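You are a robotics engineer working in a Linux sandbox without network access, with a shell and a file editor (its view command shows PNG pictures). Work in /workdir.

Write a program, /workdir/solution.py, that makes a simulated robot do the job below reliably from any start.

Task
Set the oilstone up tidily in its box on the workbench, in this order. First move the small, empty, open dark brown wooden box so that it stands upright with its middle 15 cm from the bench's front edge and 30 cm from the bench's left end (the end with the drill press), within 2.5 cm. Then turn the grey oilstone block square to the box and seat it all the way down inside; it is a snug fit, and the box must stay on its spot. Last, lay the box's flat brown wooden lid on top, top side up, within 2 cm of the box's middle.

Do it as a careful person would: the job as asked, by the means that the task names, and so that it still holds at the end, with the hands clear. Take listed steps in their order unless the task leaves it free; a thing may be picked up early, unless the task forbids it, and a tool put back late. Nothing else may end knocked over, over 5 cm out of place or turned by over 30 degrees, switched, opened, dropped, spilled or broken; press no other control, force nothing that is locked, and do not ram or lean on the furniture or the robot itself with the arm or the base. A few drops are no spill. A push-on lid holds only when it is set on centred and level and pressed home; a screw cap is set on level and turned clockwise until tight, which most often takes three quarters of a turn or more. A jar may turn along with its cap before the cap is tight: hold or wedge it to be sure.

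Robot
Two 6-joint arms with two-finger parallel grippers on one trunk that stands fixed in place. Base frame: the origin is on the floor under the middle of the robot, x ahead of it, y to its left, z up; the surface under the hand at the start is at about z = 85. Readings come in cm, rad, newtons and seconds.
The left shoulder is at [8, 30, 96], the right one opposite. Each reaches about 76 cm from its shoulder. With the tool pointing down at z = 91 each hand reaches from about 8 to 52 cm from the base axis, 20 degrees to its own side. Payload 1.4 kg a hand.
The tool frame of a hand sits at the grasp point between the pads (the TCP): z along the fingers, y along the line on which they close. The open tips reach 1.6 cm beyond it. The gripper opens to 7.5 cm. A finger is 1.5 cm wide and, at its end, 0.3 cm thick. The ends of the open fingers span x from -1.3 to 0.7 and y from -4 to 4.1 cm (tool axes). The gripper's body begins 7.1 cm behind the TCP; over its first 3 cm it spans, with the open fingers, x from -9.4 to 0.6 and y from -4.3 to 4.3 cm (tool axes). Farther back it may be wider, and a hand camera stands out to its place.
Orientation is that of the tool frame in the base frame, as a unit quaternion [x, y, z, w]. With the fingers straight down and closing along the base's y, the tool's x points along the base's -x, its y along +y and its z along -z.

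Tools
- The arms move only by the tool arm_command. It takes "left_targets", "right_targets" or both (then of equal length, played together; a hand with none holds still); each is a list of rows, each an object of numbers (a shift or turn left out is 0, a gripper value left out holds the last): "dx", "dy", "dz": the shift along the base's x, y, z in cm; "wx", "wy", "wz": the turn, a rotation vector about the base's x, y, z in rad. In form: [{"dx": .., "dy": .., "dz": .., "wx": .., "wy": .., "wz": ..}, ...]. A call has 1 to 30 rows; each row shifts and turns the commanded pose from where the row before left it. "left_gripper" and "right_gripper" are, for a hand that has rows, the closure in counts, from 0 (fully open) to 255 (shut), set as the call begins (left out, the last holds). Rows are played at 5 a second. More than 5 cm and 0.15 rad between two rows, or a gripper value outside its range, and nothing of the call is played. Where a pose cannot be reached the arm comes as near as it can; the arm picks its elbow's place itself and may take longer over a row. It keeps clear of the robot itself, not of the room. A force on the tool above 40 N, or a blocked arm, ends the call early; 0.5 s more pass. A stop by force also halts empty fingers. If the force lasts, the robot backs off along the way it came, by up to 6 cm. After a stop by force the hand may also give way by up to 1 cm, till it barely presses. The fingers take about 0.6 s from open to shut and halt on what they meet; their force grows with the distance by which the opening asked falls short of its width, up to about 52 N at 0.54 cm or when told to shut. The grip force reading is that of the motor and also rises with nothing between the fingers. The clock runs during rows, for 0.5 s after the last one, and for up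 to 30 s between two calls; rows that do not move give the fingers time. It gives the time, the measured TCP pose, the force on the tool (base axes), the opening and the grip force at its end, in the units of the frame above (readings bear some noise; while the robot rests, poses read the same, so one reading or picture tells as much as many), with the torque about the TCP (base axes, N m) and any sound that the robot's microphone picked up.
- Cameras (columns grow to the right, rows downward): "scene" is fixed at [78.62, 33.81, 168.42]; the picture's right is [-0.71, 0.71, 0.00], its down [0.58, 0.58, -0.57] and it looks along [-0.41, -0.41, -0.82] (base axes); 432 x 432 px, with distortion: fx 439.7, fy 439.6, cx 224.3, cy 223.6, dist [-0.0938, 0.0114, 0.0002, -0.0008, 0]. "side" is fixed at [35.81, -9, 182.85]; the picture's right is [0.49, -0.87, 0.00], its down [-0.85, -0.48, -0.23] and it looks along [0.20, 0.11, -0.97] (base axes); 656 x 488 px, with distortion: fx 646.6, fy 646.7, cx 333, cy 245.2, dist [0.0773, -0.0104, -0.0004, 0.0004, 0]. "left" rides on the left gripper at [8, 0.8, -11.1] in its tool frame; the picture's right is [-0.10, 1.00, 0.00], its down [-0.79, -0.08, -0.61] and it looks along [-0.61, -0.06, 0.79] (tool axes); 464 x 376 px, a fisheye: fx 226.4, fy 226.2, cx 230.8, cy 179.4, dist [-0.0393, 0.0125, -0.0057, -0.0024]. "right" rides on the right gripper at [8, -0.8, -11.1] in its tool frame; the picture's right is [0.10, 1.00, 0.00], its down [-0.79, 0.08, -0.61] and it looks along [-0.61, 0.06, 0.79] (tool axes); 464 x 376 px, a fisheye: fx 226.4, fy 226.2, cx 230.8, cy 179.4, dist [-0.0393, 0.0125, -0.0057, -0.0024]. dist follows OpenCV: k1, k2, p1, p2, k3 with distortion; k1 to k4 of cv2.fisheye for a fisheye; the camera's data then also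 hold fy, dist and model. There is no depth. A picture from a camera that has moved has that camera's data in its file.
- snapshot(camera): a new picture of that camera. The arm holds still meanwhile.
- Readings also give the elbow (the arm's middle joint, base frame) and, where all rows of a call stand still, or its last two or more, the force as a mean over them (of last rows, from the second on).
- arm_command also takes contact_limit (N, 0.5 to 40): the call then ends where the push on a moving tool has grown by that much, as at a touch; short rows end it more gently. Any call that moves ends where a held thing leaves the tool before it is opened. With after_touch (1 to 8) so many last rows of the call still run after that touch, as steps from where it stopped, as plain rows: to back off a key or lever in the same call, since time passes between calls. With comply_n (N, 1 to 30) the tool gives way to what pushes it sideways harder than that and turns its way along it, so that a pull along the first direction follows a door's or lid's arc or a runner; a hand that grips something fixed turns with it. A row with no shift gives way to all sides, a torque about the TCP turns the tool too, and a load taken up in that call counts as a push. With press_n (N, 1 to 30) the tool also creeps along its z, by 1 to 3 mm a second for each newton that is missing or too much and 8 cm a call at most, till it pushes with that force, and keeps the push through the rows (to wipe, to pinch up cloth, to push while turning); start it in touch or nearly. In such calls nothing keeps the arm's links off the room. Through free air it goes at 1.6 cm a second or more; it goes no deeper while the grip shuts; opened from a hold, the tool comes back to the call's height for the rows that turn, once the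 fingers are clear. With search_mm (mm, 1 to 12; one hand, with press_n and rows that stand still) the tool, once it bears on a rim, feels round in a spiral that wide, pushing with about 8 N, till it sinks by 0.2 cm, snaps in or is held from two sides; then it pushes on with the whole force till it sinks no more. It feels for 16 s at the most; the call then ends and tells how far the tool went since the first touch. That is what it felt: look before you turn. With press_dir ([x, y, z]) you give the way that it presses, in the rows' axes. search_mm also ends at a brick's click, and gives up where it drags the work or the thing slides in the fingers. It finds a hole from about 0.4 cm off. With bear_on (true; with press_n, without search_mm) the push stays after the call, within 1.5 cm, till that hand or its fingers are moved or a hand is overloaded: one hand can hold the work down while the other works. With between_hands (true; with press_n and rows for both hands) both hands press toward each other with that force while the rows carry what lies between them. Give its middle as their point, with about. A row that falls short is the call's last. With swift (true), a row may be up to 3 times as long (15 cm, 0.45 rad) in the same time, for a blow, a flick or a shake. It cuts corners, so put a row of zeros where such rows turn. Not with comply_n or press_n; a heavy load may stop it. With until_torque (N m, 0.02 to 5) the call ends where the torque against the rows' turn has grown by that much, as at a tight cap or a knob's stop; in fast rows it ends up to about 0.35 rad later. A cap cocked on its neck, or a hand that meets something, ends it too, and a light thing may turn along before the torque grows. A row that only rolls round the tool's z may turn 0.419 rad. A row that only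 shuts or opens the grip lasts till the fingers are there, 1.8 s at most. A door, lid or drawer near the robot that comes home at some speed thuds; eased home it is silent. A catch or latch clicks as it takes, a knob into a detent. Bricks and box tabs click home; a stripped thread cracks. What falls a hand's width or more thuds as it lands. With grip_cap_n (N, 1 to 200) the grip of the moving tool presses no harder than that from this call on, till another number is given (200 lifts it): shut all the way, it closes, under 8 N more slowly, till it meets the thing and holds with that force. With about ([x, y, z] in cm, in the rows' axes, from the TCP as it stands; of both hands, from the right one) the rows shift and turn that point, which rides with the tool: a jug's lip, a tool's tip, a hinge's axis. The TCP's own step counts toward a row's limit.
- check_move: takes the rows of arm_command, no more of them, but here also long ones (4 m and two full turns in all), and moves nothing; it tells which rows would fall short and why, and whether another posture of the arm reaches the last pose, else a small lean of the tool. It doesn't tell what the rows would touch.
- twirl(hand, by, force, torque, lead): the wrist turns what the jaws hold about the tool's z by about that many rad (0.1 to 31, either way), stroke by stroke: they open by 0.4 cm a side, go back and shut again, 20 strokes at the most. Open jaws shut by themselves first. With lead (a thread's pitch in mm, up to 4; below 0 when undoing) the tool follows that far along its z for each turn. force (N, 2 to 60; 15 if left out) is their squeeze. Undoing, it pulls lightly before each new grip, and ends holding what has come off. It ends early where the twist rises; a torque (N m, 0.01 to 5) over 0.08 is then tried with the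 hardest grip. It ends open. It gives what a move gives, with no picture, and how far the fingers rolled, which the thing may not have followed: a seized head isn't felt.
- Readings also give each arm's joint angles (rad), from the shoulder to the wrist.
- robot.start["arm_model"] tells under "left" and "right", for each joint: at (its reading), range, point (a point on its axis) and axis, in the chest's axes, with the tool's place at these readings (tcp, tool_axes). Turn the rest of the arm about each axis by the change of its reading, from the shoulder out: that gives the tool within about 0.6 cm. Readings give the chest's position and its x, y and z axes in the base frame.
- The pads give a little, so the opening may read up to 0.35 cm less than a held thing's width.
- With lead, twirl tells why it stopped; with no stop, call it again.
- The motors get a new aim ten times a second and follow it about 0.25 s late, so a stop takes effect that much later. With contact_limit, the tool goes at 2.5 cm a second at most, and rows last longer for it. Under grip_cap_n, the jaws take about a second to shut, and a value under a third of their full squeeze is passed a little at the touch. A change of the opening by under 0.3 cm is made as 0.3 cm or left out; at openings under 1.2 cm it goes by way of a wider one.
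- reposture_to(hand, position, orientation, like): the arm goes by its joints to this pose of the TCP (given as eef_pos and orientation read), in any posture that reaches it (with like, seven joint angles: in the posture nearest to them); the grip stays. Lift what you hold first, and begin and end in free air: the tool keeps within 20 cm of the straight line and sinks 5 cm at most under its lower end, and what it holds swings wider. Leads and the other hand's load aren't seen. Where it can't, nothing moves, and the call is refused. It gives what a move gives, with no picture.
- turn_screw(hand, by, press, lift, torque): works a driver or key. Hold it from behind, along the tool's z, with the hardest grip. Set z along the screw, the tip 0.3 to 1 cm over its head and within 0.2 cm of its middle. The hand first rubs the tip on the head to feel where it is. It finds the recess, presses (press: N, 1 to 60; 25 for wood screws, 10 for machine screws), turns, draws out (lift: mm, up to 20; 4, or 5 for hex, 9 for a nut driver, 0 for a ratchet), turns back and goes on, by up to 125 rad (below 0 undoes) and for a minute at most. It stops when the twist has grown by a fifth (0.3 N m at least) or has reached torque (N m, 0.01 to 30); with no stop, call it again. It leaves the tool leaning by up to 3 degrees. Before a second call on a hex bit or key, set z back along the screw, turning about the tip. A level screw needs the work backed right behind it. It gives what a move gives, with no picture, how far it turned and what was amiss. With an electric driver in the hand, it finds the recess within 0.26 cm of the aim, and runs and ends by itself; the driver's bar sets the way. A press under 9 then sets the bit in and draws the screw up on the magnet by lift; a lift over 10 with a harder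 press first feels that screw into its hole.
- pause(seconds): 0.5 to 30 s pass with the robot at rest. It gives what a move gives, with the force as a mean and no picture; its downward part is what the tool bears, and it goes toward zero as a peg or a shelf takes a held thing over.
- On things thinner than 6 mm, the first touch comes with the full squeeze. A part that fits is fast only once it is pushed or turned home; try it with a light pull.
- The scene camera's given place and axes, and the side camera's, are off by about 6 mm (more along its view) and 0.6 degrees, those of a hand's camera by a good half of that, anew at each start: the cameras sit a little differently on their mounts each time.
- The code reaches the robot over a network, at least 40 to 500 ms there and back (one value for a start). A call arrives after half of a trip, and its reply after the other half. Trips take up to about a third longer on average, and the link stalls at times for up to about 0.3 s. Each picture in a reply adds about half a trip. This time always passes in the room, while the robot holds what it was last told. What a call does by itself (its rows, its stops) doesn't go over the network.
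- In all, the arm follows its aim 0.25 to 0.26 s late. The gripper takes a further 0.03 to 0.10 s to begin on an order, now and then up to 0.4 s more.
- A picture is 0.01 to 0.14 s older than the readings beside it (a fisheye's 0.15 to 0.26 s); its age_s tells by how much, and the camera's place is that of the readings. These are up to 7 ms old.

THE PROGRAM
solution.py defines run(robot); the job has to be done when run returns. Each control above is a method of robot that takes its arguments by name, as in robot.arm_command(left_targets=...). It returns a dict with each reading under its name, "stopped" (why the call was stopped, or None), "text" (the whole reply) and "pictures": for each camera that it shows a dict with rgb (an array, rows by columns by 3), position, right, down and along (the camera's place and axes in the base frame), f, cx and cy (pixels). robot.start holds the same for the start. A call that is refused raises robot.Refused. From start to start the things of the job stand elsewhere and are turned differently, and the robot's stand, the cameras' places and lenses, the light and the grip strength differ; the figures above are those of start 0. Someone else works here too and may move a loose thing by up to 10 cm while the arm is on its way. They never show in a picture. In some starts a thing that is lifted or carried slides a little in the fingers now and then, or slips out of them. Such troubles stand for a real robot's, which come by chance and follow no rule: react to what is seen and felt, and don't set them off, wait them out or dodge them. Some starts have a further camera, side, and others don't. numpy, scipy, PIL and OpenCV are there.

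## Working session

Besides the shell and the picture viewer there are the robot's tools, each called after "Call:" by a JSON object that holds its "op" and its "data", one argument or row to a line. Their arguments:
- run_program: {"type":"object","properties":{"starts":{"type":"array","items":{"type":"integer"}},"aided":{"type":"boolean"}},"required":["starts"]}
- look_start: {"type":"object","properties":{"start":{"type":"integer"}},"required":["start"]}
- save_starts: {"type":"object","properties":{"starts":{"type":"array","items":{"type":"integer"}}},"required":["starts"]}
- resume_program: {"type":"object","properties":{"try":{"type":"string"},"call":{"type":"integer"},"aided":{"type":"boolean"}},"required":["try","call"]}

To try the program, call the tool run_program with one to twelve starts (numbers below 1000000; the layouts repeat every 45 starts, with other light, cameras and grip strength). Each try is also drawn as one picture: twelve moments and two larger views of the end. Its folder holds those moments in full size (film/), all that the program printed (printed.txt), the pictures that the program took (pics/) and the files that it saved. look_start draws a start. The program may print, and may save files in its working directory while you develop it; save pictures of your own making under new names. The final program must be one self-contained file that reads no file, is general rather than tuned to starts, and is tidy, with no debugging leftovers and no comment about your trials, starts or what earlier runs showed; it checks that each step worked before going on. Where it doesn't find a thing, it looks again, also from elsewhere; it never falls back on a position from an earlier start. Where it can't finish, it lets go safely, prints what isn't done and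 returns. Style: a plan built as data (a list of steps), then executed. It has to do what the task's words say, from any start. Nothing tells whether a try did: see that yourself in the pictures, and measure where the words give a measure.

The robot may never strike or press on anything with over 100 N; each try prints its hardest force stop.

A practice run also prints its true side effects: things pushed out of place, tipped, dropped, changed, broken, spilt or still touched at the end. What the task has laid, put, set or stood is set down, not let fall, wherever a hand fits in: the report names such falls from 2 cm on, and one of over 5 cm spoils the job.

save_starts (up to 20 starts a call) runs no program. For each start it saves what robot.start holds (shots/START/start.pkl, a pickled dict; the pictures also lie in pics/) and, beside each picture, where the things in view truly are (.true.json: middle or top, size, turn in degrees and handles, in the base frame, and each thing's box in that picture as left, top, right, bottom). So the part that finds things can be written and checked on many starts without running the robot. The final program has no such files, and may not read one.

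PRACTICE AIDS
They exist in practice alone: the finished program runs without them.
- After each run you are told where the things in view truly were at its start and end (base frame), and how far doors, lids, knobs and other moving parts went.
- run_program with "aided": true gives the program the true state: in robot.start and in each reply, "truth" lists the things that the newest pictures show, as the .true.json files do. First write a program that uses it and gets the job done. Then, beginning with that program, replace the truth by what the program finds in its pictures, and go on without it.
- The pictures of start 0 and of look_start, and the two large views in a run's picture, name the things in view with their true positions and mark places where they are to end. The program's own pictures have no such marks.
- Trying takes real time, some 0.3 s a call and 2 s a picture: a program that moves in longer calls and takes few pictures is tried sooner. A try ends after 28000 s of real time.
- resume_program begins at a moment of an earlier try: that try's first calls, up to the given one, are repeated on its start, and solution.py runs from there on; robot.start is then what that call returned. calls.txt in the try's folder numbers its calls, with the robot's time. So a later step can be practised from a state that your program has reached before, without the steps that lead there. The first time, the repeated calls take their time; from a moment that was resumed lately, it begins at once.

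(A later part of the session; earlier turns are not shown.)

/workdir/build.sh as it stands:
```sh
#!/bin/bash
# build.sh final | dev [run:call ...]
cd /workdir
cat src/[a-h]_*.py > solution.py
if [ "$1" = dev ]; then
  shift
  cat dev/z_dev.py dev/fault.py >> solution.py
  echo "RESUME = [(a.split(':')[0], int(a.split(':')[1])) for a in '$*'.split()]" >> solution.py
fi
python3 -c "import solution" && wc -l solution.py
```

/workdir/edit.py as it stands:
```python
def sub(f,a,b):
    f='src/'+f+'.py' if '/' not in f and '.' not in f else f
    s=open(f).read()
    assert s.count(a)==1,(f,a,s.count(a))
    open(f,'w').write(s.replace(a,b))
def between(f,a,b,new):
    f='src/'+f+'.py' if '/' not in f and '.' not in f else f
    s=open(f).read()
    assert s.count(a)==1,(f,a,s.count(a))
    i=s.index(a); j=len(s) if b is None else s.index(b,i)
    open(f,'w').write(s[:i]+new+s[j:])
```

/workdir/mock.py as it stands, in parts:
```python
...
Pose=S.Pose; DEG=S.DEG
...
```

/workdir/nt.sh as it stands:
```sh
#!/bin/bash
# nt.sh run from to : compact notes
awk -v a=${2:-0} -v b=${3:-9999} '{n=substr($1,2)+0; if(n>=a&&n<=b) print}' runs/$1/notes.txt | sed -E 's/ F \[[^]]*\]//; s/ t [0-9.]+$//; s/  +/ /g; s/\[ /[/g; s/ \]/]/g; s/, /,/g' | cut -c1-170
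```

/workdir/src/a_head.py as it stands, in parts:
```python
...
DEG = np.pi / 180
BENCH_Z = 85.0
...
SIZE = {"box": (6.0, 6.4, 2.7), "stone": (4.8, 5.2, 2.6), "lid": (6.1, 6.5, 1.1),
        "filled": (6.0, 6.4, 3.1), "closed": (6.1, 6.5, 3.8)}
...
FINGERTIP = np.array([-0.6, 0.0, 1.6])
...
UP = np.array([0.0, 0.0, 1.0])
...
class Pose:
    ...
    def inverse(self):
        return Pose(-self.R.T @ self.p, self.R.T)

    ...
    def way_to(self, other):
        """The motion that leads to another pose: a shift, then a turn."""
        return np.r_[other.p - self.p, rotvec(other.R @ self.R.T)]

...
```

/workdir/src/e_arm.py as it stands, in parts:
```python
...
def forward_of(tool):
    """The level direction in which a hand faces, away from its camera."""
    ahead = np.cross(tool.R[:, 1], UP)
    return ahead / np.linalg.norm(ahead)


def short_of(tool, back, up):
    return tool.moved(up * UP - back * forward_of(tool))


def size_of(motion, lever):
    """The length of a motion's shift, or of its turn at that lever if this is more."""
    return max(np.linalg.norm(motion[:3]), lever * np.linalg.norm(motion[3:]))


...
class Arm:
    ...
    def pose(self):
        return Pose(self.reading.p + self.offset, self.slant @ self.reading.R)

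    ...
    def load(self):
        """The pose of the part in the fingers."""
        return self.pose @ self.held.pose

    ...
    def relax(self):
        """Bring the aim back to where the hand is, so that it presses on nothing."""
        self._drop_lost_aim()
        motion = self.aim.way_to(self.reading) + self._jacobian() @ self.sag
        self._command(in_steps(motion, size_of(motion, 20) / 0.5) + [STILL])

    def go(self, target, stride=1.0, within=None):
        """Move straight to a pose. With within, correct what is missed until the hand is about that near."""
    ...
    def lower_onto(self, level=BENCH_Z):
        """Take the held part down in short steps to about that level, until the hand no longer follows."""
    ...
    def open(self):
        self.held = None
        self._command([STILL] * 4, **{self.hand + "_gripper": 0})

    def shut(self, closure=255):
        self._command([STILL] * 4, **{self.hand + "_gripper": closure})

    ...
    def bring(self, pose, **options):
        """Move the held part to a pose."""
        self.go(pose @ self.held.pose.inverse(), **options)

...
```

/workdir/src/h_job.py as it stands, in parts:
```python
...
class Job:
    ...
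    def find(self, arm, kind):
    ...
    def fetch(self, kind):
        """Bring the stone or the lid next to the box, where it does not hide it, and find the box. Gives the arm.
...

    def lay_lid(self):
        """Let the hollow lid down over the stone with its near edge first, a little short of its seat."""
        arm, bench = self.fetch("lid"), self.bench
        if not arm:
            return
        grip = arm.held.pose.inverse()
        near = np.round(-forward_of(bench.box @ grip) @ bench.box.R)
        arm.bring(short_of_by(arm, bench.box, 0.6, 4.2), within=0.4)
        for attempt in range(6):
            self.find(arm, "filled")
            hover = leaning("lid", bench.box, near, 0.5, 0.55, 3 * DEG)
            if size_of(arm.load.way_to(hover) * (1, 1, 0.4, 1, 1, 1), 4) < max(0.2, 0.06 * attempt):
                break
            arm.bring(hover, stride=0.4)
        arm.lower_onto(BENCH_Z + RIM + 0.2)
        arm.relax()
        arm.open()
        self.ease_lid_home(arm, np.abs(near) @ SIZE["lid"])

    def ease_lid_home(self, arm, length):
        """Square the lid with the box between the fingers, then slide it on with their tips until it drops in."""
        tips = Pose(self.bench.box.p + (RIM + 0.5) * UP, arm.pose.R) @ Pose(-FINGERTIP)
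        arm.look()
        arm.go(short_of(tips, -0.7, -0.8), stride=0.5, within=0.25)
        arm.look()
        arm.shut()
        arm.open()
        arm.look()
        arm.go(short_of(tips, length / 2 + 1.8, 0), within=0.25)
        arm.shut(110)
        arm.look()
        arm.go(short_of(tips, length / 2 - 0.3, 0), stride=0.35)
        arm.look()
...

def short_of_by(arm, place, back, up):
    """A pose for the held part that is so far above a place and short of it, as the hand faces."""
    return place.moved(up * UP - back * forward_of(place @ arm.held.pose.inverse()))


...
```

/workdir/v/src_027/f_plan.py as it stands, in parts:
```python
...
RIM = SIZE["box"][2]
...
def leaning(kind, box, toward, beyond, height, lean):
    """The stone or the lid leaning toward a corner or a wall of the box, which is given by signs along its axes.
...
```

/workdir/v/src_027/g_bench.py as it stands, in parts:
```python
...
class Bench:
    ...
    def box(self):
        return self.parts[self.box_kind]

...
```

```bash
cd /workdir; cat > /tmp/e.py <<'E'
from edit import *
between('h_job', '    def lay_lid(self):', 'def short_of_by', '''    def lay_lid(self):
        """Let the hollow lid down over the stone, near edge first and a little short of its seat, and ease it home."""
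        arm, bench = self.fetch("lid"), self.bench
        if not arm:
            return
        near = np.round(-forward_of(bench.box @ arm.held.pose.inverse()) @ bench.box.R)
        arm.bring(short_of_by(arm, bench.box, 0.6, 4.2), within=0.4)
        for attempt in range(6):
            self.find(arm, "filled")
            hover = leaning("lid", bench.box, near, 0.45, 0.6, 3 * DEG)
            if size_of(arm.load.way_to(hover) * (1, 1, 0.4, 1, 1, 1), 4) < max(0.2, 0.06 * attempt):
                break
            arm.bring(hover, stride=0.4)
        arm.lower_onto(BENCH_Z + RIM + 0.2)
        arm.relax()
        arm.open()
        self.ease_lid_home(arm, np.abs(near) @ SIZE["lid"] / 2)

    def ease_lid_home(self, arm, half_length):
        """Square the lid with the box between the fingers, then slide it on with their tips until it drops in."""
        tips = Pose(self.bench.box.p + (RIM + 0.5) * UP, arm.pose.R) @ Pose(-FINGERTIP)
        arm.go(short_of(tips, -0.7, -0.8), stride=0.5, within=0.3)
        arm.shut()
        arm.open()
        arm.go(short_of(tips, half_length + 1.8, 0), within=0.3)
        arm.shut(closure=110)
        arm.go(short_of(tips, half_length - 0.3, 0), stride=0.35)
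        arm.go(short_of(tips, half_length + 3, 4))
        arm.open()


''')
E
PYTHONPATH=. python3 /tmp/e.py; ./build.sh dev; OMP_NUM_THREADS=1 timeout 500 python3 -u mock.py 0 plain lidoff 2>&1 | tail -12
```

```text
1550 solution.py
== plain
The oilstone is set up in its box.
calls 107
{'box': [-0.2, -0.0, 0.0], 'stone': [-0.2, -0.0, 0.5], 'lid': [-0.4, -0.4, 2.7]}
== lidoff
Setback: the lid has left the fingers
The oilstone is set up in its box.
calls 164
{'box': [-0.2, -0.0, 0.0], 'stone': [-0.2, -0.0, 0.5], 'lid': [-0.5, 0.3, 2.7]}
```

Call:
{"op": "run_program", "data": {
  "starts": [46,52,55,57,61,65,70,72],
  "aided": true
}}

```text
start 46: the program ran to its end; ended at 286 s after 170 calls; force stops 0; side effects: none; picture: runs/034_start46/film.png
truly, at the start (base frame, cm): oilstone box middle [68.1, -9.7, 86.3], turned -47.0 degrees; workbench left end top [58.0, 21.0, 85.0], turned -90.0 degrees; oilstone middle [49.0, 30.7, 86.3], turned -150.0 degrees; oilstone box top [68.1, -9.7, 85.5], turned -47.0 degrees; oilstone box lid middle [57.1, -24.4, 85.5], turned -58.0 degrees; needle file middle [71.7, -36.5, 85.1], turned -86.0 degrees; lid blank middle [73.0, -26.0, 85.5], turned -90.0 degrees; lid blank middle [74.5, -21.5, 85.5], turned -90.0 degrees; raw lid casting middle [73.0, -16.5, 85.7], turned -90.0 degrees; safety goggles middle [80.0, 30.0, 88.7], turned -75.0 degrees; silicone lid mould middle [78.0, -35.0, 86.6], turned -90.0 degrees; raw lid casting middle [74.5, -12.5, 85.7], turned -90.0 degrees; stirring stick middle [80.0, -16.5, 85.1], turned -82.0 degrees; mixing cup middle [76.0, -7.5, 87.4], turned -90.0 degrees; red marking pen middle [78.7, -47.4, 85.3], turned 136.0 degrees; kitchen scale tare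 button middle [74.5, 2.5, 86.9], slid to -0.0 (shut 0.0, open 0.2)
truly, at the end (base frame, cm): oilstone box middle [60.2, 13.4, 86.3], turned -18.0 degrees; workbench left end top [58.0, 21.0, 85.0], turned -90.0 degrees; oilstone box top [60.2, 13.4, 85.5], turned -18.0 degrees; oilstone box lid middle [60.4, 13.4, 88.2], turned -18.0 degrees
truly, parts that move: kitchen scale tare button slides from 0 (shut) to 2 (open) mm: -0 at the start, -0 to -0 on the way, -0 at the end; drill press switch turns from -24 (shut) to 24 (open) degrees: -24 at the start, -24 to -24 on the way, -24 at the end; drill chuck turns from 0 (shut) to 360 (open) degrees: 0 at the start, 0 to 0 on the way, 0 at the end; drill feed lever turns from 0 (shut) to 80 (open) degrees: -0 at the start, -0 to -0 on the way, -0 at the end; drill quill slides from 0 (shut) to 34 (open) mm: -0 at the start, -0 to -0 on the way, -0 at the end
The oilstone is set up in its box.
calls 171

start 52: the program ran to its end; ended at 318 s after 178 calls; force stops 0; side effects: none; picture: runs/034_start52/film.png
truly, at the start (base frame, cm): oilstone box middle [59.4, -14.7, 86.3], turned -50.0 degrees; workbench left end top [53.0, 11.0, 85.0], turned -90.0 degrees; oilstone middle [53.7, 17.6, 86.3], turned -143.0 degrees; oilstone box top [59.4, -14.7, 85.5], turned -50.0 degrees; oilstone box lid middle [52.9, -28.0, 85.5], turned -69.0 degrees; raw lid casting middle [68.0, -26.5, 85.7], turned -90.0 degrees; lid blank middle [68.0, -36.0, 85.5], turned -90.0 degrees; lid blank middle [69.5, -31.5, 85.5], turned -90.0 degrees; raw lid casting middle [69.5, -22.5, 85.7], turned -90.0 degrees; needle file middle [66.7, -46.5, 85.1], turned -86.0 degrees; mixing cup middle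 [71.0, -17.5, 87.4], turned -90.0 degrees; safety goggles middle [75.0, 20.0, 88.7], turned -75.0 degrees; stirring stick middle [75.0, -26.5, 85.1], turned -82.0 degrees; silicone lid mould middle [73.0, -45.0, 86.6], turned -90.0 degrees; kitchen scale tare button middle [69.5, -7.5, 86.9], slid to -0.0 (shut 0.0, open 0.2); part-a resin bottle middle [81.5, -35.0, 90.6], turned -80.0 degrees
truly, at the end (base frame, cm): oilstone box middle [55.5, 2.6, 86.3], turned -34.0 degrees; workbench left end top [53.0, 11.0, 85.0], turned -90.0 degrees; oilstone middle [55.4, 2.6, 86.8], turned 146.0 degrees; oilstone box top [55.5, 2.6, 85.5], turned -34.0 degrees; oilstone box lid middle [55.5, 2.6, 88.2], turned -34.0 degrees
truly, parts that move: kitchen scale tare button slides from 0 (shut) to 2 (open) mm: -0 at the start, -0 to -0 on the way, -0 at the end; drill press switch turns from -24 (shut) to 24 (open) degrees: -24 at the start, -24 to -24 on the way, -24 at the end; drill chuck turns from 0 (shut) to 360 (open) degrees: 0 at the start, 0 to 0 on the way, 0 at the end; drill feed lever turns from 0 (shut) to 80 (open) degrees: -0 at the start, -0 to -0 on the way, -0 at the end; drill quill slides from 0 (shut) to 34 (open) mm: -0 at the start, -0 to -0 on the way, -0 at the end; disc sander switch turns from -24 (shut) to 24 (open) degrees: -24 at the start, -24 to -24 on the way, -24 at the end
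Setback: the box is not where it was
Setback: the stone has left the fingers
Setback: the stone has left the fingers
The oilstone is set up in its box.
calls 179

start 55: the program ran to its end; ended at 198 s after 118 calls; force stops 0; side effects: none; picture: runs/034_start55/film.png
truly, at the start (base frame, cm): oilstone box middle [57.0, 8.1, 86.3], turned -60.0 degrees; workbench left end top [53.0, 21.0, 85.0], turned -90.0 degrees; oilstone middle [61.0, 30.8, 86.3], turned 164.0 degrees; oilstone box top [57.0, 8.1, 85.5], turned -60.0 degrees; oilstone box lid middle [55.5, -11.1, 85.5], turned 117.0 degrees; needle file middle [66.7, -36.5, 85.1], turned -86.0 degrees; lid blank middle [68.0, -26.0, 85.5], turned -90.0 degrees; lid blank middle [69.5, -21.5, 85.5], turned -90.0 degrees; raw lid casting middle [68.0, -16.5, 85.7], turned -90.0 degrees; safety goggles middle [75.0, 30.0, 88.7], turned -75.0 degrees; silicone lid mould middle [73.0, -35.0, 86.6], turned -90.0 degrees; raw lid casting middle [69.5, -12.5, 85.7], turned -90.0 degrees; stirring stick middle [75.0, -16.5, 85.1], turned -82.0 degrees; mixing cup middle [71.0, -7.5, 87.4], turned -90.0 degrees; red marking pen middle [73.7, -47.4, 85.3], turned 136.0 degrees; kitchen scale tare button middle [69.5, 2.5, 86.9], slid to -0.0 (shut 0.0, open 0.2)
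truly, at the end (base frame, cm): oilstone box middle [54.8, 12.5, 86.3], turned -17.0 degrees; workbench left end top [53.0, 21.0, 85.0], turned -90.0 degrees; oilstone box top [54.8, 12.5, 85.5], turned -17.0 degrees; oilstone box lid middle [55.0, 12.5, 88.2], turned 163.0 degrees
truly, parts that move: kitchen scale tare button slides from 0 (shut) to 2 (open) mm: -0 at the start, -0 to -0 on the way, -0 at the end; drill press switch turns from -24 (shut) to 24 (open) degrees: -24 at the start, -24 to -24 on the way, -24 at the end; drill chuck turns from 0 (shut) to 360 (open) degrees: 0 at the start, 0 to 0 on the way, 0 at the end; drill quill slides from 0 (shut) to 34 (open) mm: -0 at the start, -0 to -0 on the way, -0 at the end; drill feed lever turns from 0 (shut) to 80 (open) degrees: -0 at the start, -0 to -0 on the way, -0 at the end; disc sander switch turns from -24 (shut) to 24 (open) degrees: -24 at the start, -24 to -24 on the way, -24 at the end
Setback: the stone is not where it was
The oilstone is set up in its box.
calls 119

start 57: the program ran to its end; ended at 191 s after 115 calls; force stops 0; side effects: none; picture: runs/034_start57/film.png
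truly, at the start (base frame, cm): oilstone box middle [55.8, -5.3, 86.3], turned -168.0 degrees; workbench left end top [53.0, 16.0, 85.0], turned -90.0 degrees; oilstone middle [53.2, 21.2, 86.3], turned 81.0 degrees; oilstone box top [55.8, -5.3, 85.5], turned -168.0 degrees; oilstone box lid middle [44.5, -28.7, 85.5], turned -32.0 degrees; lid blank middle [68.0, -31.0, 85.5], turned -90.0 degrees; raw lid casting middle [68.0, -21.5, 85.7], turned -90.0 degrees; needle file middle [66.7, -41.5, 85.1], turned -86.0 degrees; lid blank middle [69.5, -26.5, 85.5], turned -90.0 degrees; raw lid casting middle [69.5, -17.5, 85.7], turned -90.0 degrees; safety goggles middle [75.0, 25.0, 88.7], turned -75.0 degrees; silicone lid mould middle [73.0, -40.0, 86.6], turned -90.0 degrees; mixing cup middle [71.0, -12.5, 87.4], turned -90.0 degrees; stirring stick middle [75.0, -21.5, 85.1], turned -82.0 degrees; kitchen scale tare button middle [69.5, -2.5, 86.9], slid to -0.0 (shut 0.0, open 0.2); red marking pen middle [73.7, -52.4, 85.3], turned 136.0 degrees
truly, at the end (base frame, cm): oilstone box middle [55.4, 8.4, 86.3], turned -129.0 degrees; workbench left end top [53.0, 16.0, 85.0], turned -90.0 degrees; oilstone middle [55.4, 8.4, 86.8], turned 52.0 degrees; oilstone box top [55.4, 8.4, 85.5], turned -129.0 degrees; oilstone box lid middle [55.4, 8.4, 88.2], turned 51.0 degrees
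truly, parts that move: kitchen scale tare button slides from 0 (shut) to 2 (open) mm: -0 at the start, -0 to -0 on the way, -0 at the end; drill chuck turns from 0 (shut) to 360 (open) degrees: 0 at the start, 0 to 0 on the way, 0 at the end; disc sander switch turns from -24 (shut) to 24 (open) degrees: -24 at the start, -24 to -24 on the way, -24 at the end; sanding disc turns from 0 (shut) to 360 (open) degrees: 0 at the start, 0 to 0 on the way, 0 at the end; drill press switch turns from -24 (shut) to 24 (open) degrees: -24 at the start, -24 to -24 on the way, -24 at the end; drill feed lever turns from 0 (shut) to 80 (open) degrees: -0 at the start, -0 to -0 on the way, -0 at the end; drill quill slides from 0 (shut) to 34 (open) mm: -0 at the start, -0 to -0 on the way, -0 at the end
The oilstone is set up in its box.
calls 116

start 61: the program ran to its end; ended at 193 s after 120 calls; force stops 0; side effects: none; picture: runs/034_start61/film.png
truly, at the start (base frame, cm): oilstone box middle [61.5, -11.8, 86.3], turned -178.0 degrees; workbench left end top [58.0, 11.0, 85.0], turned -90.0 degrees; oilstone middle [62.0, 26.1, 86.3], turned 96.0 degrees; oilstone box top [61.5, -11.8, 85.5], turned -178.0 degrees; oilstone box lid middle [56.3, -24.8, 85.5], turned 145.0 degrees; raw lid casting middle [73.0, -26.5, 85.7], turned -90.0 degrees; lid blank middle [73.0, -36.0, 85.5], turned -90.0 degrees; lid blank middle [74.5, -31.5, 85.5], turned -90.0 degrees; raw lid casting middle [74.5, -22.5, 85.7], turned -90.0 degrees; needle file middle [71.7, -46.5, 85.1], turned -86.0 degrees; mixing cup middle [76.0, -17.5, 87.4], turned -90.0 degrees; safety goggles middle [80.0, 20.0, 88.7], turned -75.0 degrees; stirring stick middle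 [80.0, -26.5, 85.1], turned -82.0 degrees; silicone lid mould middle [78.0, -45.0, 86.6], turned -90.0 degrees; kitchen scale tare button middle [74.5, -7.5, 86.9], slid to -0.0 (shut 0.0, open 0.2)
truly, at the end (base frame, cm): oilstone box middle [60.2, 3.1, 86.3], turned -122.0 degrees; workbench left end top [58.0, 11.0, 85.0], turned -90.0 degrees; oilstone middle [60.2, 3.0, 86.8], turned 58.0 degrees; oilstone box top [60.2, 3.1, 85.5], turned -122.0 degrees; oilstone box lid middle [60.3, 3.2, 88.2], turned -122.0 degrees
truly, parts that move: kitchen scale tare button slides from 0 (shut) to 2 (open) mm: -0 at the start, -0 to -0 on the way, -0 at the end; drill press switch turns from -24 (shut) to 24 (open) degrees: -24 at the start, -24 to -24 on the way, -24 at the end; drill quill slides from 0 (shut) to 34 (open) mm: -0 at the start, -0 to -0 on the way, -0 at the end; drill feed lever turns from 0 (shut) to 80 (open) degrees: -0 at the start, -0 to -0 on the way, -0 at the end; drill chuck turns from 0 (shut) to 360 (open) degrees: 0 at the start, 0 to 0 on the way, 0 at the end; disc sander switch turns from -24 (shut) to 24 (open) degrees: -24 at the start, -24 to -24 on the way, -24 at the end
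Setback: the stone is not where it was
The oilstone is set up in its box.
calls 121

start 65: the program ran to its end; ended at 227 s after 112 calls; force stops 0; side effects: none; picture: runs/034_start65/film.png
truly, at the start (base frame, cm): oilstone box middle [56.5, -14.4, 86.3], turned 74.0 degrees; workbench left end top [53.0, 11.0, 85.0], turned -90.0 degrees; oilstone middle [49.4, 14.6, 86.3], turned 162.0 degrees; oilstone box top [56.5, -14.4, 85.5], turned 74.0 degrees; oilstone box lid middle [58.6, -35.8, 85.5], turned 100.0 degrees; raw lid casting middle [68.0, -26.5, 85.7], turned -90.0 degrees; lid blank middle [68.0, -36.0, 85.5], turned -90.0 degrees; lid blank middle [69.5, -31.5, 85.5], turned -90.0 degrees; raw lid casting middle [69.5, -22.5, 85.7], turned -90.0 degrees; needle file middle [66.7, -46.5, 85.1], turned -86.0 degrees; mixing cup middle [71.0, -17.5, 87.4], turned -90.0 degrees; safety goggles middle [75.0, 20.0, 88.7], turned -75.0 degrees; stirring stick middle [75.0, -26.5, 85.1], turned -82.0 degrees; silicone lid mould middle [73.0, -45.0, 86.6], turned -90.0 degrees; kitchen scale tare button middle [69.5, -7.5, 86.9], slid to -0.0 (shut 0.0, open 0.2); part-a resin bottle middle [81.5, -35.0, 90.6], turned -80.0 degrees
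truly, at the end (base frame, cm): oilstone box middle [54.2, 3.3, 86.3], turned 152.0 degrees; workbench left end top [53.0, 11.0, 85.0], turned -90.0 degrees; oilstone middle [54.2, 3.4, 86.8], turned 152.0 degrees; oilstone box top [54.2, 3.3, 85.5], turned 152.0 degrees; oilstone box lid middle [54.2, 3.6, 88.2], turned 152.0 degrees
truly, parts that move: kitchen scale tare button slides from 0 (shut) to 2 (open) mm: -0 at the start, -0 to -0 on the way, -0 at the end; drill press switch turns from -24 (shut) to 24 (open) degrees: -24 at the start, -24 to -24 on the way, -24 at the end; drill chuck turns from 0 (shut) to 360 (open) degrees: 0 at the start, 0 to 0 on the way, 0 at the end; drill feed lever turns from 0 (shut) to 80 (open) degrees: -0 at the start, -0 to -0 on the way, -0 at the end; drill quill slides from 0 (shut) to 34 (open) mm: -0 at the start, -0 to -0 on the way, -0 at the end
The oilstone is set up in its box.
calls 113

start 70: the program ran to its end; ended at 191 s after 122 calls; force stops 0; side effects: none; picture: runs/034_start70/film.png
truly, at the start (base frame, cm): oilstone box middle [58.7, -0.6, 86.3], turned -96.0 degrees; workbench left end top [53.0, 21.0, 85.0], turned -90.0 degrees; oilstone middle [48.9, 26.9, 86.3], turned -152.0 degrees; oilstone box top [58.7, -0.6, 85.5], turned -96.0 degrees; oilstone box lid middle [52.6, -10.6, 85.5], turned 66.0 degrees; needle file middle [66.7, -36.5, 85.1], turned -86.0 degrees; lid blank middle [68.0, -26.0, 85.5], turned -90.0 degrees; lid blank middle [69.5, -21.5, 85.5], turned -90.0 degrees; raw lid casting middle [68.0, -16.5, 85.7], turned -90.0 degrees; safety goggles middle [75.0, 30.0, 88.7], turned -75.0 degrees; silicone lid mould middle [73.0, -35.0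, 86.6], turned -90.0 degrees; raw lid casting middle [69.5, -12.5, 85.7], turned -90.0 degrees; stirring stick middle [75.0, -16.5, 85.1], turned -82.0 degrees; mixing cup middle [71.0, -7.5, 87.4], turned -90.0 degrees; red marking pen middle [73.7, -47.4, 85.3], turned 136.0 degrees; kitchen scale tare button middle [69.5, 2.5, 86.9], slid to -0.0 (shut 0.0, open 0.2)
truly, at the end (base frame, cm): oilstone box middle [55.4, 13.4, 86.3], turned -114.0 degrees; workbench left end top [53.0, 21.0, 85.0], turned -90.0 degrees; oilstone box top [55.4, 13.4, 85.5], turned -114.0 degrees; oilstone box lid middle [55.5, 13.3, 88.2], turned 67.0 degrees
truly, parts that move: kitchen scale tare button slides from 0 (shut) to 2 (open) mm: -0 at the start, -0 to -0 on the way, -0 at the end; drill press switch turns from -24 (shut) to 24 (open) degrees: -24 at the start, -24 to -24 on the way, -24 at the end; disc sander switch turns from -24 (shut) to 24 (open) degrees: -24 at the start, -24 to -24 on the way, -24 at the end; drill chuck turns from 0 (shut) to 360 (open) degrees: 0 at the start, 0 to 0 on the way, 0 at the end; drill feed lever turns from 0 (shut) to 80 (open) degrees: -0 at the start, -0 to -0 on the way, -0 at the end; drill quill slides from 0 (shut) to 34 (open) mm: -0 at the start, -0 to -0 on the way, -0 at the end
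Setback: the box is not where it was
The oilstone is set up in its box.
calls 123

start 72: the program ran to its end; ended at 168 s after 107 calls; force stops 0; side effects: none; picture: runs/034_start72/film.png
truly, at the start (base frame, cm): oilstone box middle [57.0, 7.2, 86.3], turned -60.0 degrees; workbench left end top [53.0, 21.0, 85.0], turned -90.0 degrees; oilstone middle [56.2, 33.0, 86.3], turned 128.0 degrees; oilstone box top [57.0, 7.2, 85.5], turned -60.0 degrees; oilstone box lid middle [55.5, -18.9, 85.5], turned 11.0 degrees; needle file middle [66.7, -36.5, 85.1], turned -86.0 degrees; lid blank middle [68.0, -26.0, 85.5], turned -90.0 degrees; lid blank middle [69.5, -21.5, 85.5], turned -90.0 degrees; raw lid casting middle [68.0, -16.5, 85.7], turned -90.0 degrees; safety goggles middle [75.0, 30.0, 88.7], turned -75.0 degrees; silicone lid mould middle [73.0, -35.0, 86.6], turned -90.0 degrees; raw lid casting middle [69.5, -12.5, 85.7], turned -90.0 degrees; stirring stick middle [75.0, -16.5, 85.1], turned -82.0 degrees; mixing cup middle [71.0, -7.5, 87.4], turned -90.0 degrees; red marking pen middle [73.7, -47.4, 85.3], turned 136.0 degrees; kitchen scale tare button middle [69.5, 2.5, 86.9], slid to -0.0 (shut 0.0, open 0.2)
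truly, at the end (base frame, cm): oilstone box middle [55.3, 13.3, 86.3], turned -121.0 degrees; workbench left end top [53.0, 21.0, 85.0], turned -90.0 degrees; oilstone middle [55.2, 13.4, 86.8], turned 59.0 degrees; oilstone box top [55.3, 13.3, 85.5], turned -121.0 degrees; oilstone box lid middle [55.4, 13.5, 88.2], turned 59.0 degrees
truly, parts that move: kitchen scale tare button slides from 0 (shut) to 2 (open) mm: -0 at the start, -0 to -0 on the way, -0 at the end; drill press switch turns from -24 (shut) to 24 (open) degrees: -24 at the start, -24 to -24 on the way, -24 at the end; drill chuck turns from 0 (shut) to 360 (open) degrees: 0 at the start, 0 to 0 on the way, 0 at the end; drill feed lever turns from 0 (shut) to 80 (open) degrees: -0 at the start, -0 to -0 on the way, -0 at the end; drill quill slides from 0 (shut) to 34 (open) mm: -0 at the start, -0 to -0 on the way, -0 at the end; disc sander switch turns from -24 (shut) to 24 (open) degrees: -24 at the start, -24 to -24 on the way, -24 at the end
The oilstone is set up in its box.
calls 108
```

View /workdir/runs/034_start46/film.png

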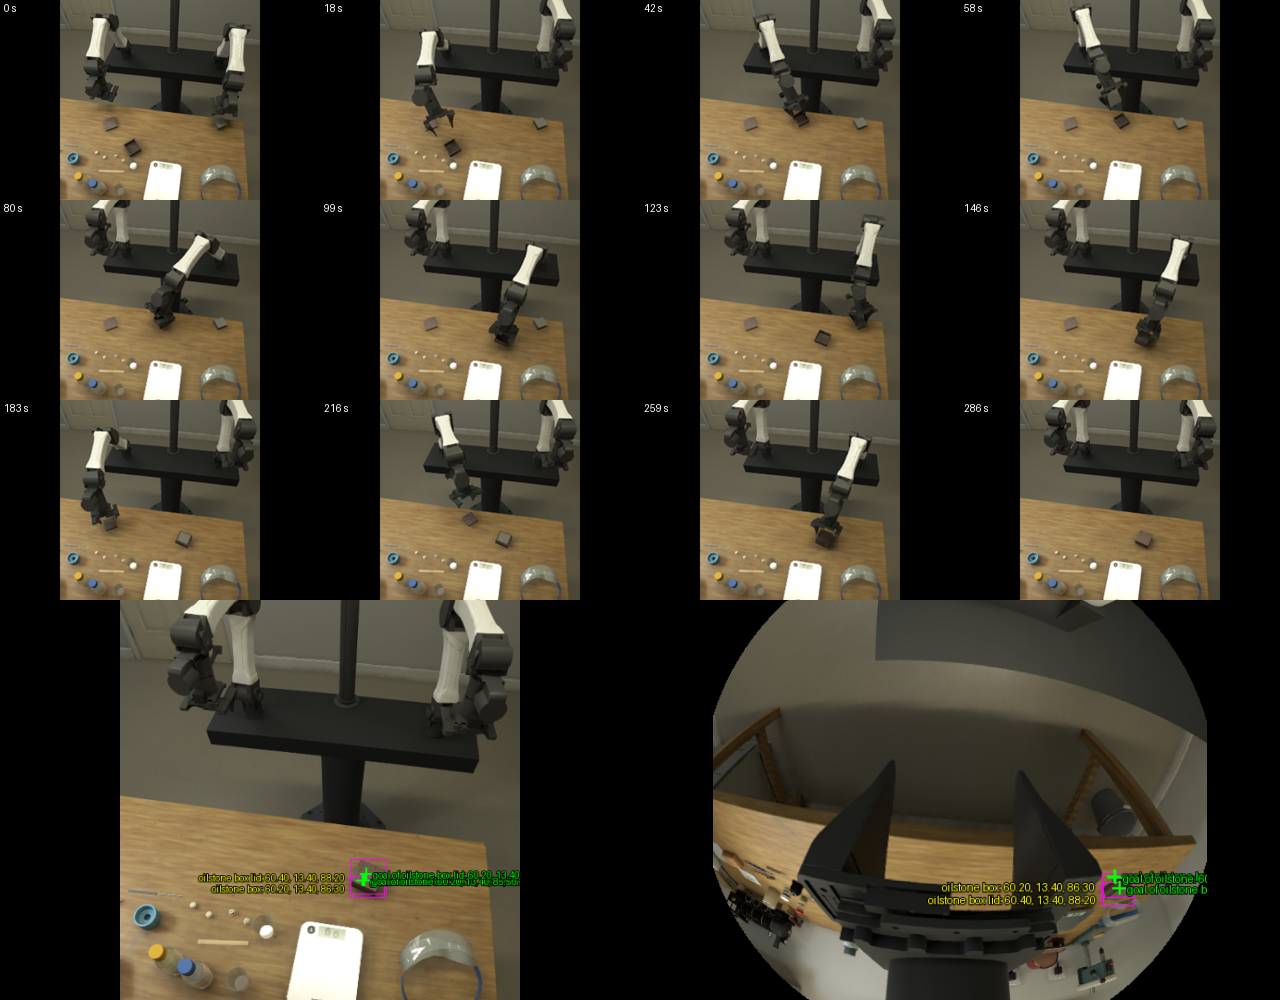

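```bash
cd /workdir; cp -r src v/src_034; grep -n "caught" runs/027_start67/notes.txt; n=$(grep "caught" runs/027_start67/notes.txt | head -1 | sed 's/^\[\([0-9]*\)\].*/\1/'); ./nt.sh 027_start67 $((n-12)) $((n+14)) | grep -v -e miss -e REPORT
```

```text
130:[67] SETBACK the stone has caught on the rim
[55] cmd l [0. 0. 1.95] [-0. -0. 0.] -> [45.34,8.57,94.21] op 5.16 
[56] cmd l [1.34 -5.81 0.09] [1. -2.6 -18.5] -> [46.53,2.79,93.95] op 5.16 
[57] cmd l [1.36 -5.78 -0.15] [1. -3.3 -18.4] -> [48.09,-2.93,93.89] op 5.16 
[58] snap left box:[55.3,2.8,86.3],139,t0 stone:[49.4,-1.9,89.7],-38,t0 lid:[48.8,-28.8,85.5],-143,t0
[58] LOAD stone sc 0.71 d [0. 0. 0.] rot [0. 0. 0.] at [49.17 -2.11 88.98] y-40.5 l0.6
[58] SIGHT left box sc 0.64 d [0.04 -0.48 0.59] rot [0.4 -0.8 -1.7] off [0.64 1.75 -2.7] slant [5.5 5.6 -0.1]
[59] cmd l [0. 0. 0.59] [-0. -0. -0.] -> [47.97,-2.93,94.19] op 5.16 
[60] cmd l [4.75 4.41 0.8] [0.3 10.1 -2.5] -> [52.98,1.46,95.3] op 5.16 
[61] snap left box:[55.3,2.8,86.3],139,t0 stone:[53.4,2.0,91.5],-41,t11 lid:[48.8,-28.8,85.5],-143,t0
[61] LOAD stone sc 0.67 d [0. 0. 0.] rot [0. 0. 0.] at [53.53 2.79 89.88] y-42.1 l10.9
[61] SIGHT left box sc 0.68 d [0.45 0.67 -0.35] rot [-0.3 -0.1 0.2] off [0.21 1.03 -2.35] slant [5.8 5.7 -0.]
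[62] cmd l [1.29 0.76 -1.34] [-0.1 0.2 -0.4] -> [54.15,2.3,93.75] op 5.16 
[63] snap left box:[55.3,2.8,86.3],139,t0 stone:[54.5,2.8,90.0],-41,t11 lid:[48.8,-28.8,85.5],-143,t0
[63] LOAD stone sc 0.59 d [0. 0. 0.] rot [0. 0. 0.] at [54.32 2.9 88.72] y-42.2 l11.4
[63] SIGHT left box sc 0.58 d [0.17 0.02 -0.03] rot [0.2 0. 0.1] off [0.04 1.03 -2.32] slant [5.6 5.7 -0.1]
[64] cmd l [0.5 -0.03 -0.76] [0. -0.1 -0.1] -> [54.91,2.18,93.04] op 5.16 
[65] cmd l [1.1 0.13 -0.13] [0.1 -0. -0.2] -> [56.03,2.13,92.99] op 5.16 
[66] cmd l [-0.03 0.18 -0.86] [0.3 -1.4 0.2] -> [56.34,2.3,92.37] op 5.16 
[67] cmd l [-0.93 -0.02 -0.78] [0.5 -9.5 1.2] -> [55.6,2.2,92.23] op 5.16 
[67] SETBACK the stone has caught on the rim
[68] cmd l [0.3 -0.08 0.1] [-0.4 0. -0.2] -> [55.63,2.27,92.21] op 5.16 
[69] cmd l [0. 0. 1.97] [-0. -0. -0.] -> [55.54,2.37,93.37] op 5.16 
[70] cmd l [0.09 -0.1 0.81] [-0.4 -0.9 0.1] -> [55.71,2.28,94.28] op 5.16 
[71] cmd l [-5.08 3.22 0.11] [-1.9 2.5 19.6] -> [50.44,5.45,94.74] op 5.16 
[72] cmd l [-4.83 3.25 -0.35] [-3.3 3.2 19.6] -> [45.86,8.57,95.03] op 5.16 
[73] cmd l [-0.25 0.13 -2.64] [-0.6 1. 0.1] -> [45.43,8.75,92.14] op 5.16 
[74] snap left box:[56.4,2.9,86.3],139,t0 stone:[46.5,9.7,88.5],-2,t0 lid:[48.8,-28.8,85.5],-143,t0
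[74] LOAD stone sc 0.68 d [0. 0. 0.] rot [0. 0. 0.] at [46.06 9.75 87.12] y-3.4 l0.6
[75] cmd l [0.83 -0.11 -1.12] [-0.1 -0.6 0.1] -> [46.22,8.78,90.89] op 5.16 
[75] LOWER gap 0.89
[76] cmd l [0. 0. -0.4] [0. 0. 0.] -> [46.3,8.68,90.58] op 5.16 
[77] cmd l [-0.04 0.05 -0.4] [0. 0. 0.] -> [46.27,8.71,90.26] op 5.16 
[78] cmd l [-0.03 0.03 -0.4] [0. 0. 0.] -> [46.37,8.65,90.04] op 5.16 
[79] cmd l [-0.07 0.06 -0.4] [0. 0. 0.] -> [46.45,8.61,90.07] op 5.16 
[79] LOWERED [0.23 -0.17 -0.82] load [47.1 9.57 85.09] y-3.3 l1.0
[80] cmd l [0.17 -0.2 0.7] [-0.4 -0.8 0.] -> [46.48,8.49,90.19] op 5.16 
[81] cmd l [0. 0. 0.] [0. 0. 0.] 0 -> [46.51,8.46,90.23] op 7.45 
```

```bash
cd /workdir; ./build.sh final; awk 'length > 120 {print FILENAME": "FNR": "length}' solution.py; python3 - <<'E'
import ast, re, collections
src = open('solution.py').read(); t = ast.parse(src)
defs = [n.name for n in ast.walk(t) if isinstance(n, (ast.FunctionDef, ast.ClassDef))]
tops = [x.id for n in t.body if isinstance(n, ast.Assign) for g in n.targets for x in ast.walk(g) if isinstance(x, ast.Name)]
imps = [a.asname or a.name for n in t.body if isinstance(n, (ast.Import, ast.ImportFrom)) for a in n.names]
attrs = {x.attr for x in ast.walk(t) if isinstance(x, ast.Attribute) and isinstance(x.ctx, ast.Store)}
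loads = {x.attr for x in ast.walk(t) if isinstance(x, ast.Attribute) and isinstance(x.ctx, ast.Load)}
print('unused:', [d for d in defs + tops + imps if len(re.findall(r'\b' + d + r'\b', src)) < 2 and not d.startswith('__')])
print('attrs never read:', attrs - loads)
for f in ast.walk(t):
    if isinstance(f, ast.FunctionDef):
        st = {x.id for x in ast.walk(f) if isinstance(x, ast.Name) and isinstance(x.ctx, ast.Store)} | {a.arg for a in f.args.args}
        ld = {x.id for x in ast.walk(f) if isinstance(x, ast.Name) and isinstance(x.ctx, ast.Load)}
        if st - ld - {'_', 'self'}: print(f.name, st - ld - {'_', 'self'})
E
grep -n -i -E "truth|open\(\"|pickle|DEV|trial|debug|start [0-9]|print\(" solution.py; grep -n "#" solution.py; sed -n 1,30p solution.py
```

```text
1430 solution.py
unused: ['run']
attrs never read: set()
1423:                print("The oilstone is set up in its box.")
1428:            print("Setback:", trouble)
1430:    print("Not done:", "; ".join(step.name for step in undone))
35:# ---------------------------------------------------------------- poses
102:# ---------------------------------------------------------------- pictures
181:# ---------------------------------------------------------------- fitting wire models
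415:# ---------------------------------------------------------------- the bench from afar
518:# ---------------------------------------------------------------- the arms
576:    # reach
621:    # moving
735:    # seeing
813:# ---------------------------------------------------------------- choosing grips
924:# ---------------------------------------------------------------- what is where
1104:# ---------------------------------------------------------------- the job
1122:    # looking
1182:    # handling
1314:    # the steps
"""Set the oilstone up in its box: the box onto its spot, the stone into the box, the lid on top.

The fixed cameras give a rough map of the bench. Near a part, its wire model is fitted to the picture
of the hand's camera, which gives the part's place and also how far the hand truly leans and sags.
Lengths are in cm and angles in rad, in the robot's base frame.
"""
from collections import namedtuple
from contextlib import suppress
from copy import copy
from itertools import product

import cv2
import numpy as np
from scipy import ndimage
from scipy.spatial.transform import Rotation

DEG = np.pi / 180
BENCH_Z = 85.0
FROM_FRONT, FROM_LEFT = 15.0, 30.0
SIZE = {"box": (6.0, 6.4, 2.7), "stone": (4.8, 5.2, 2.6), "lid": (6.1, 6.5, 1.1),
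        "filled": (6.0, 6.4, 3.1), "closed": (6.1, 6.5, 3.8)}
WALL = 0.5
OPENING = 7.5
FINGER_BACK = ((0.2, 1.21), (0.43, 0.11), (0.58, -0.99), (1.0, -2.19), (1.58, -3.49), (2.09, -4.79))
FINGER_FAR_EDGE = ((-1.39, 0.61), (-2.22, -0.59), (-3.01, -1.89), (-3.88, -3.19))
FINGERTIP = np.array([-0.6, 0.0, 1.6])
HANDS = ("left", "right")
UP = np.array([0.0, 0.0, 1.0])
```

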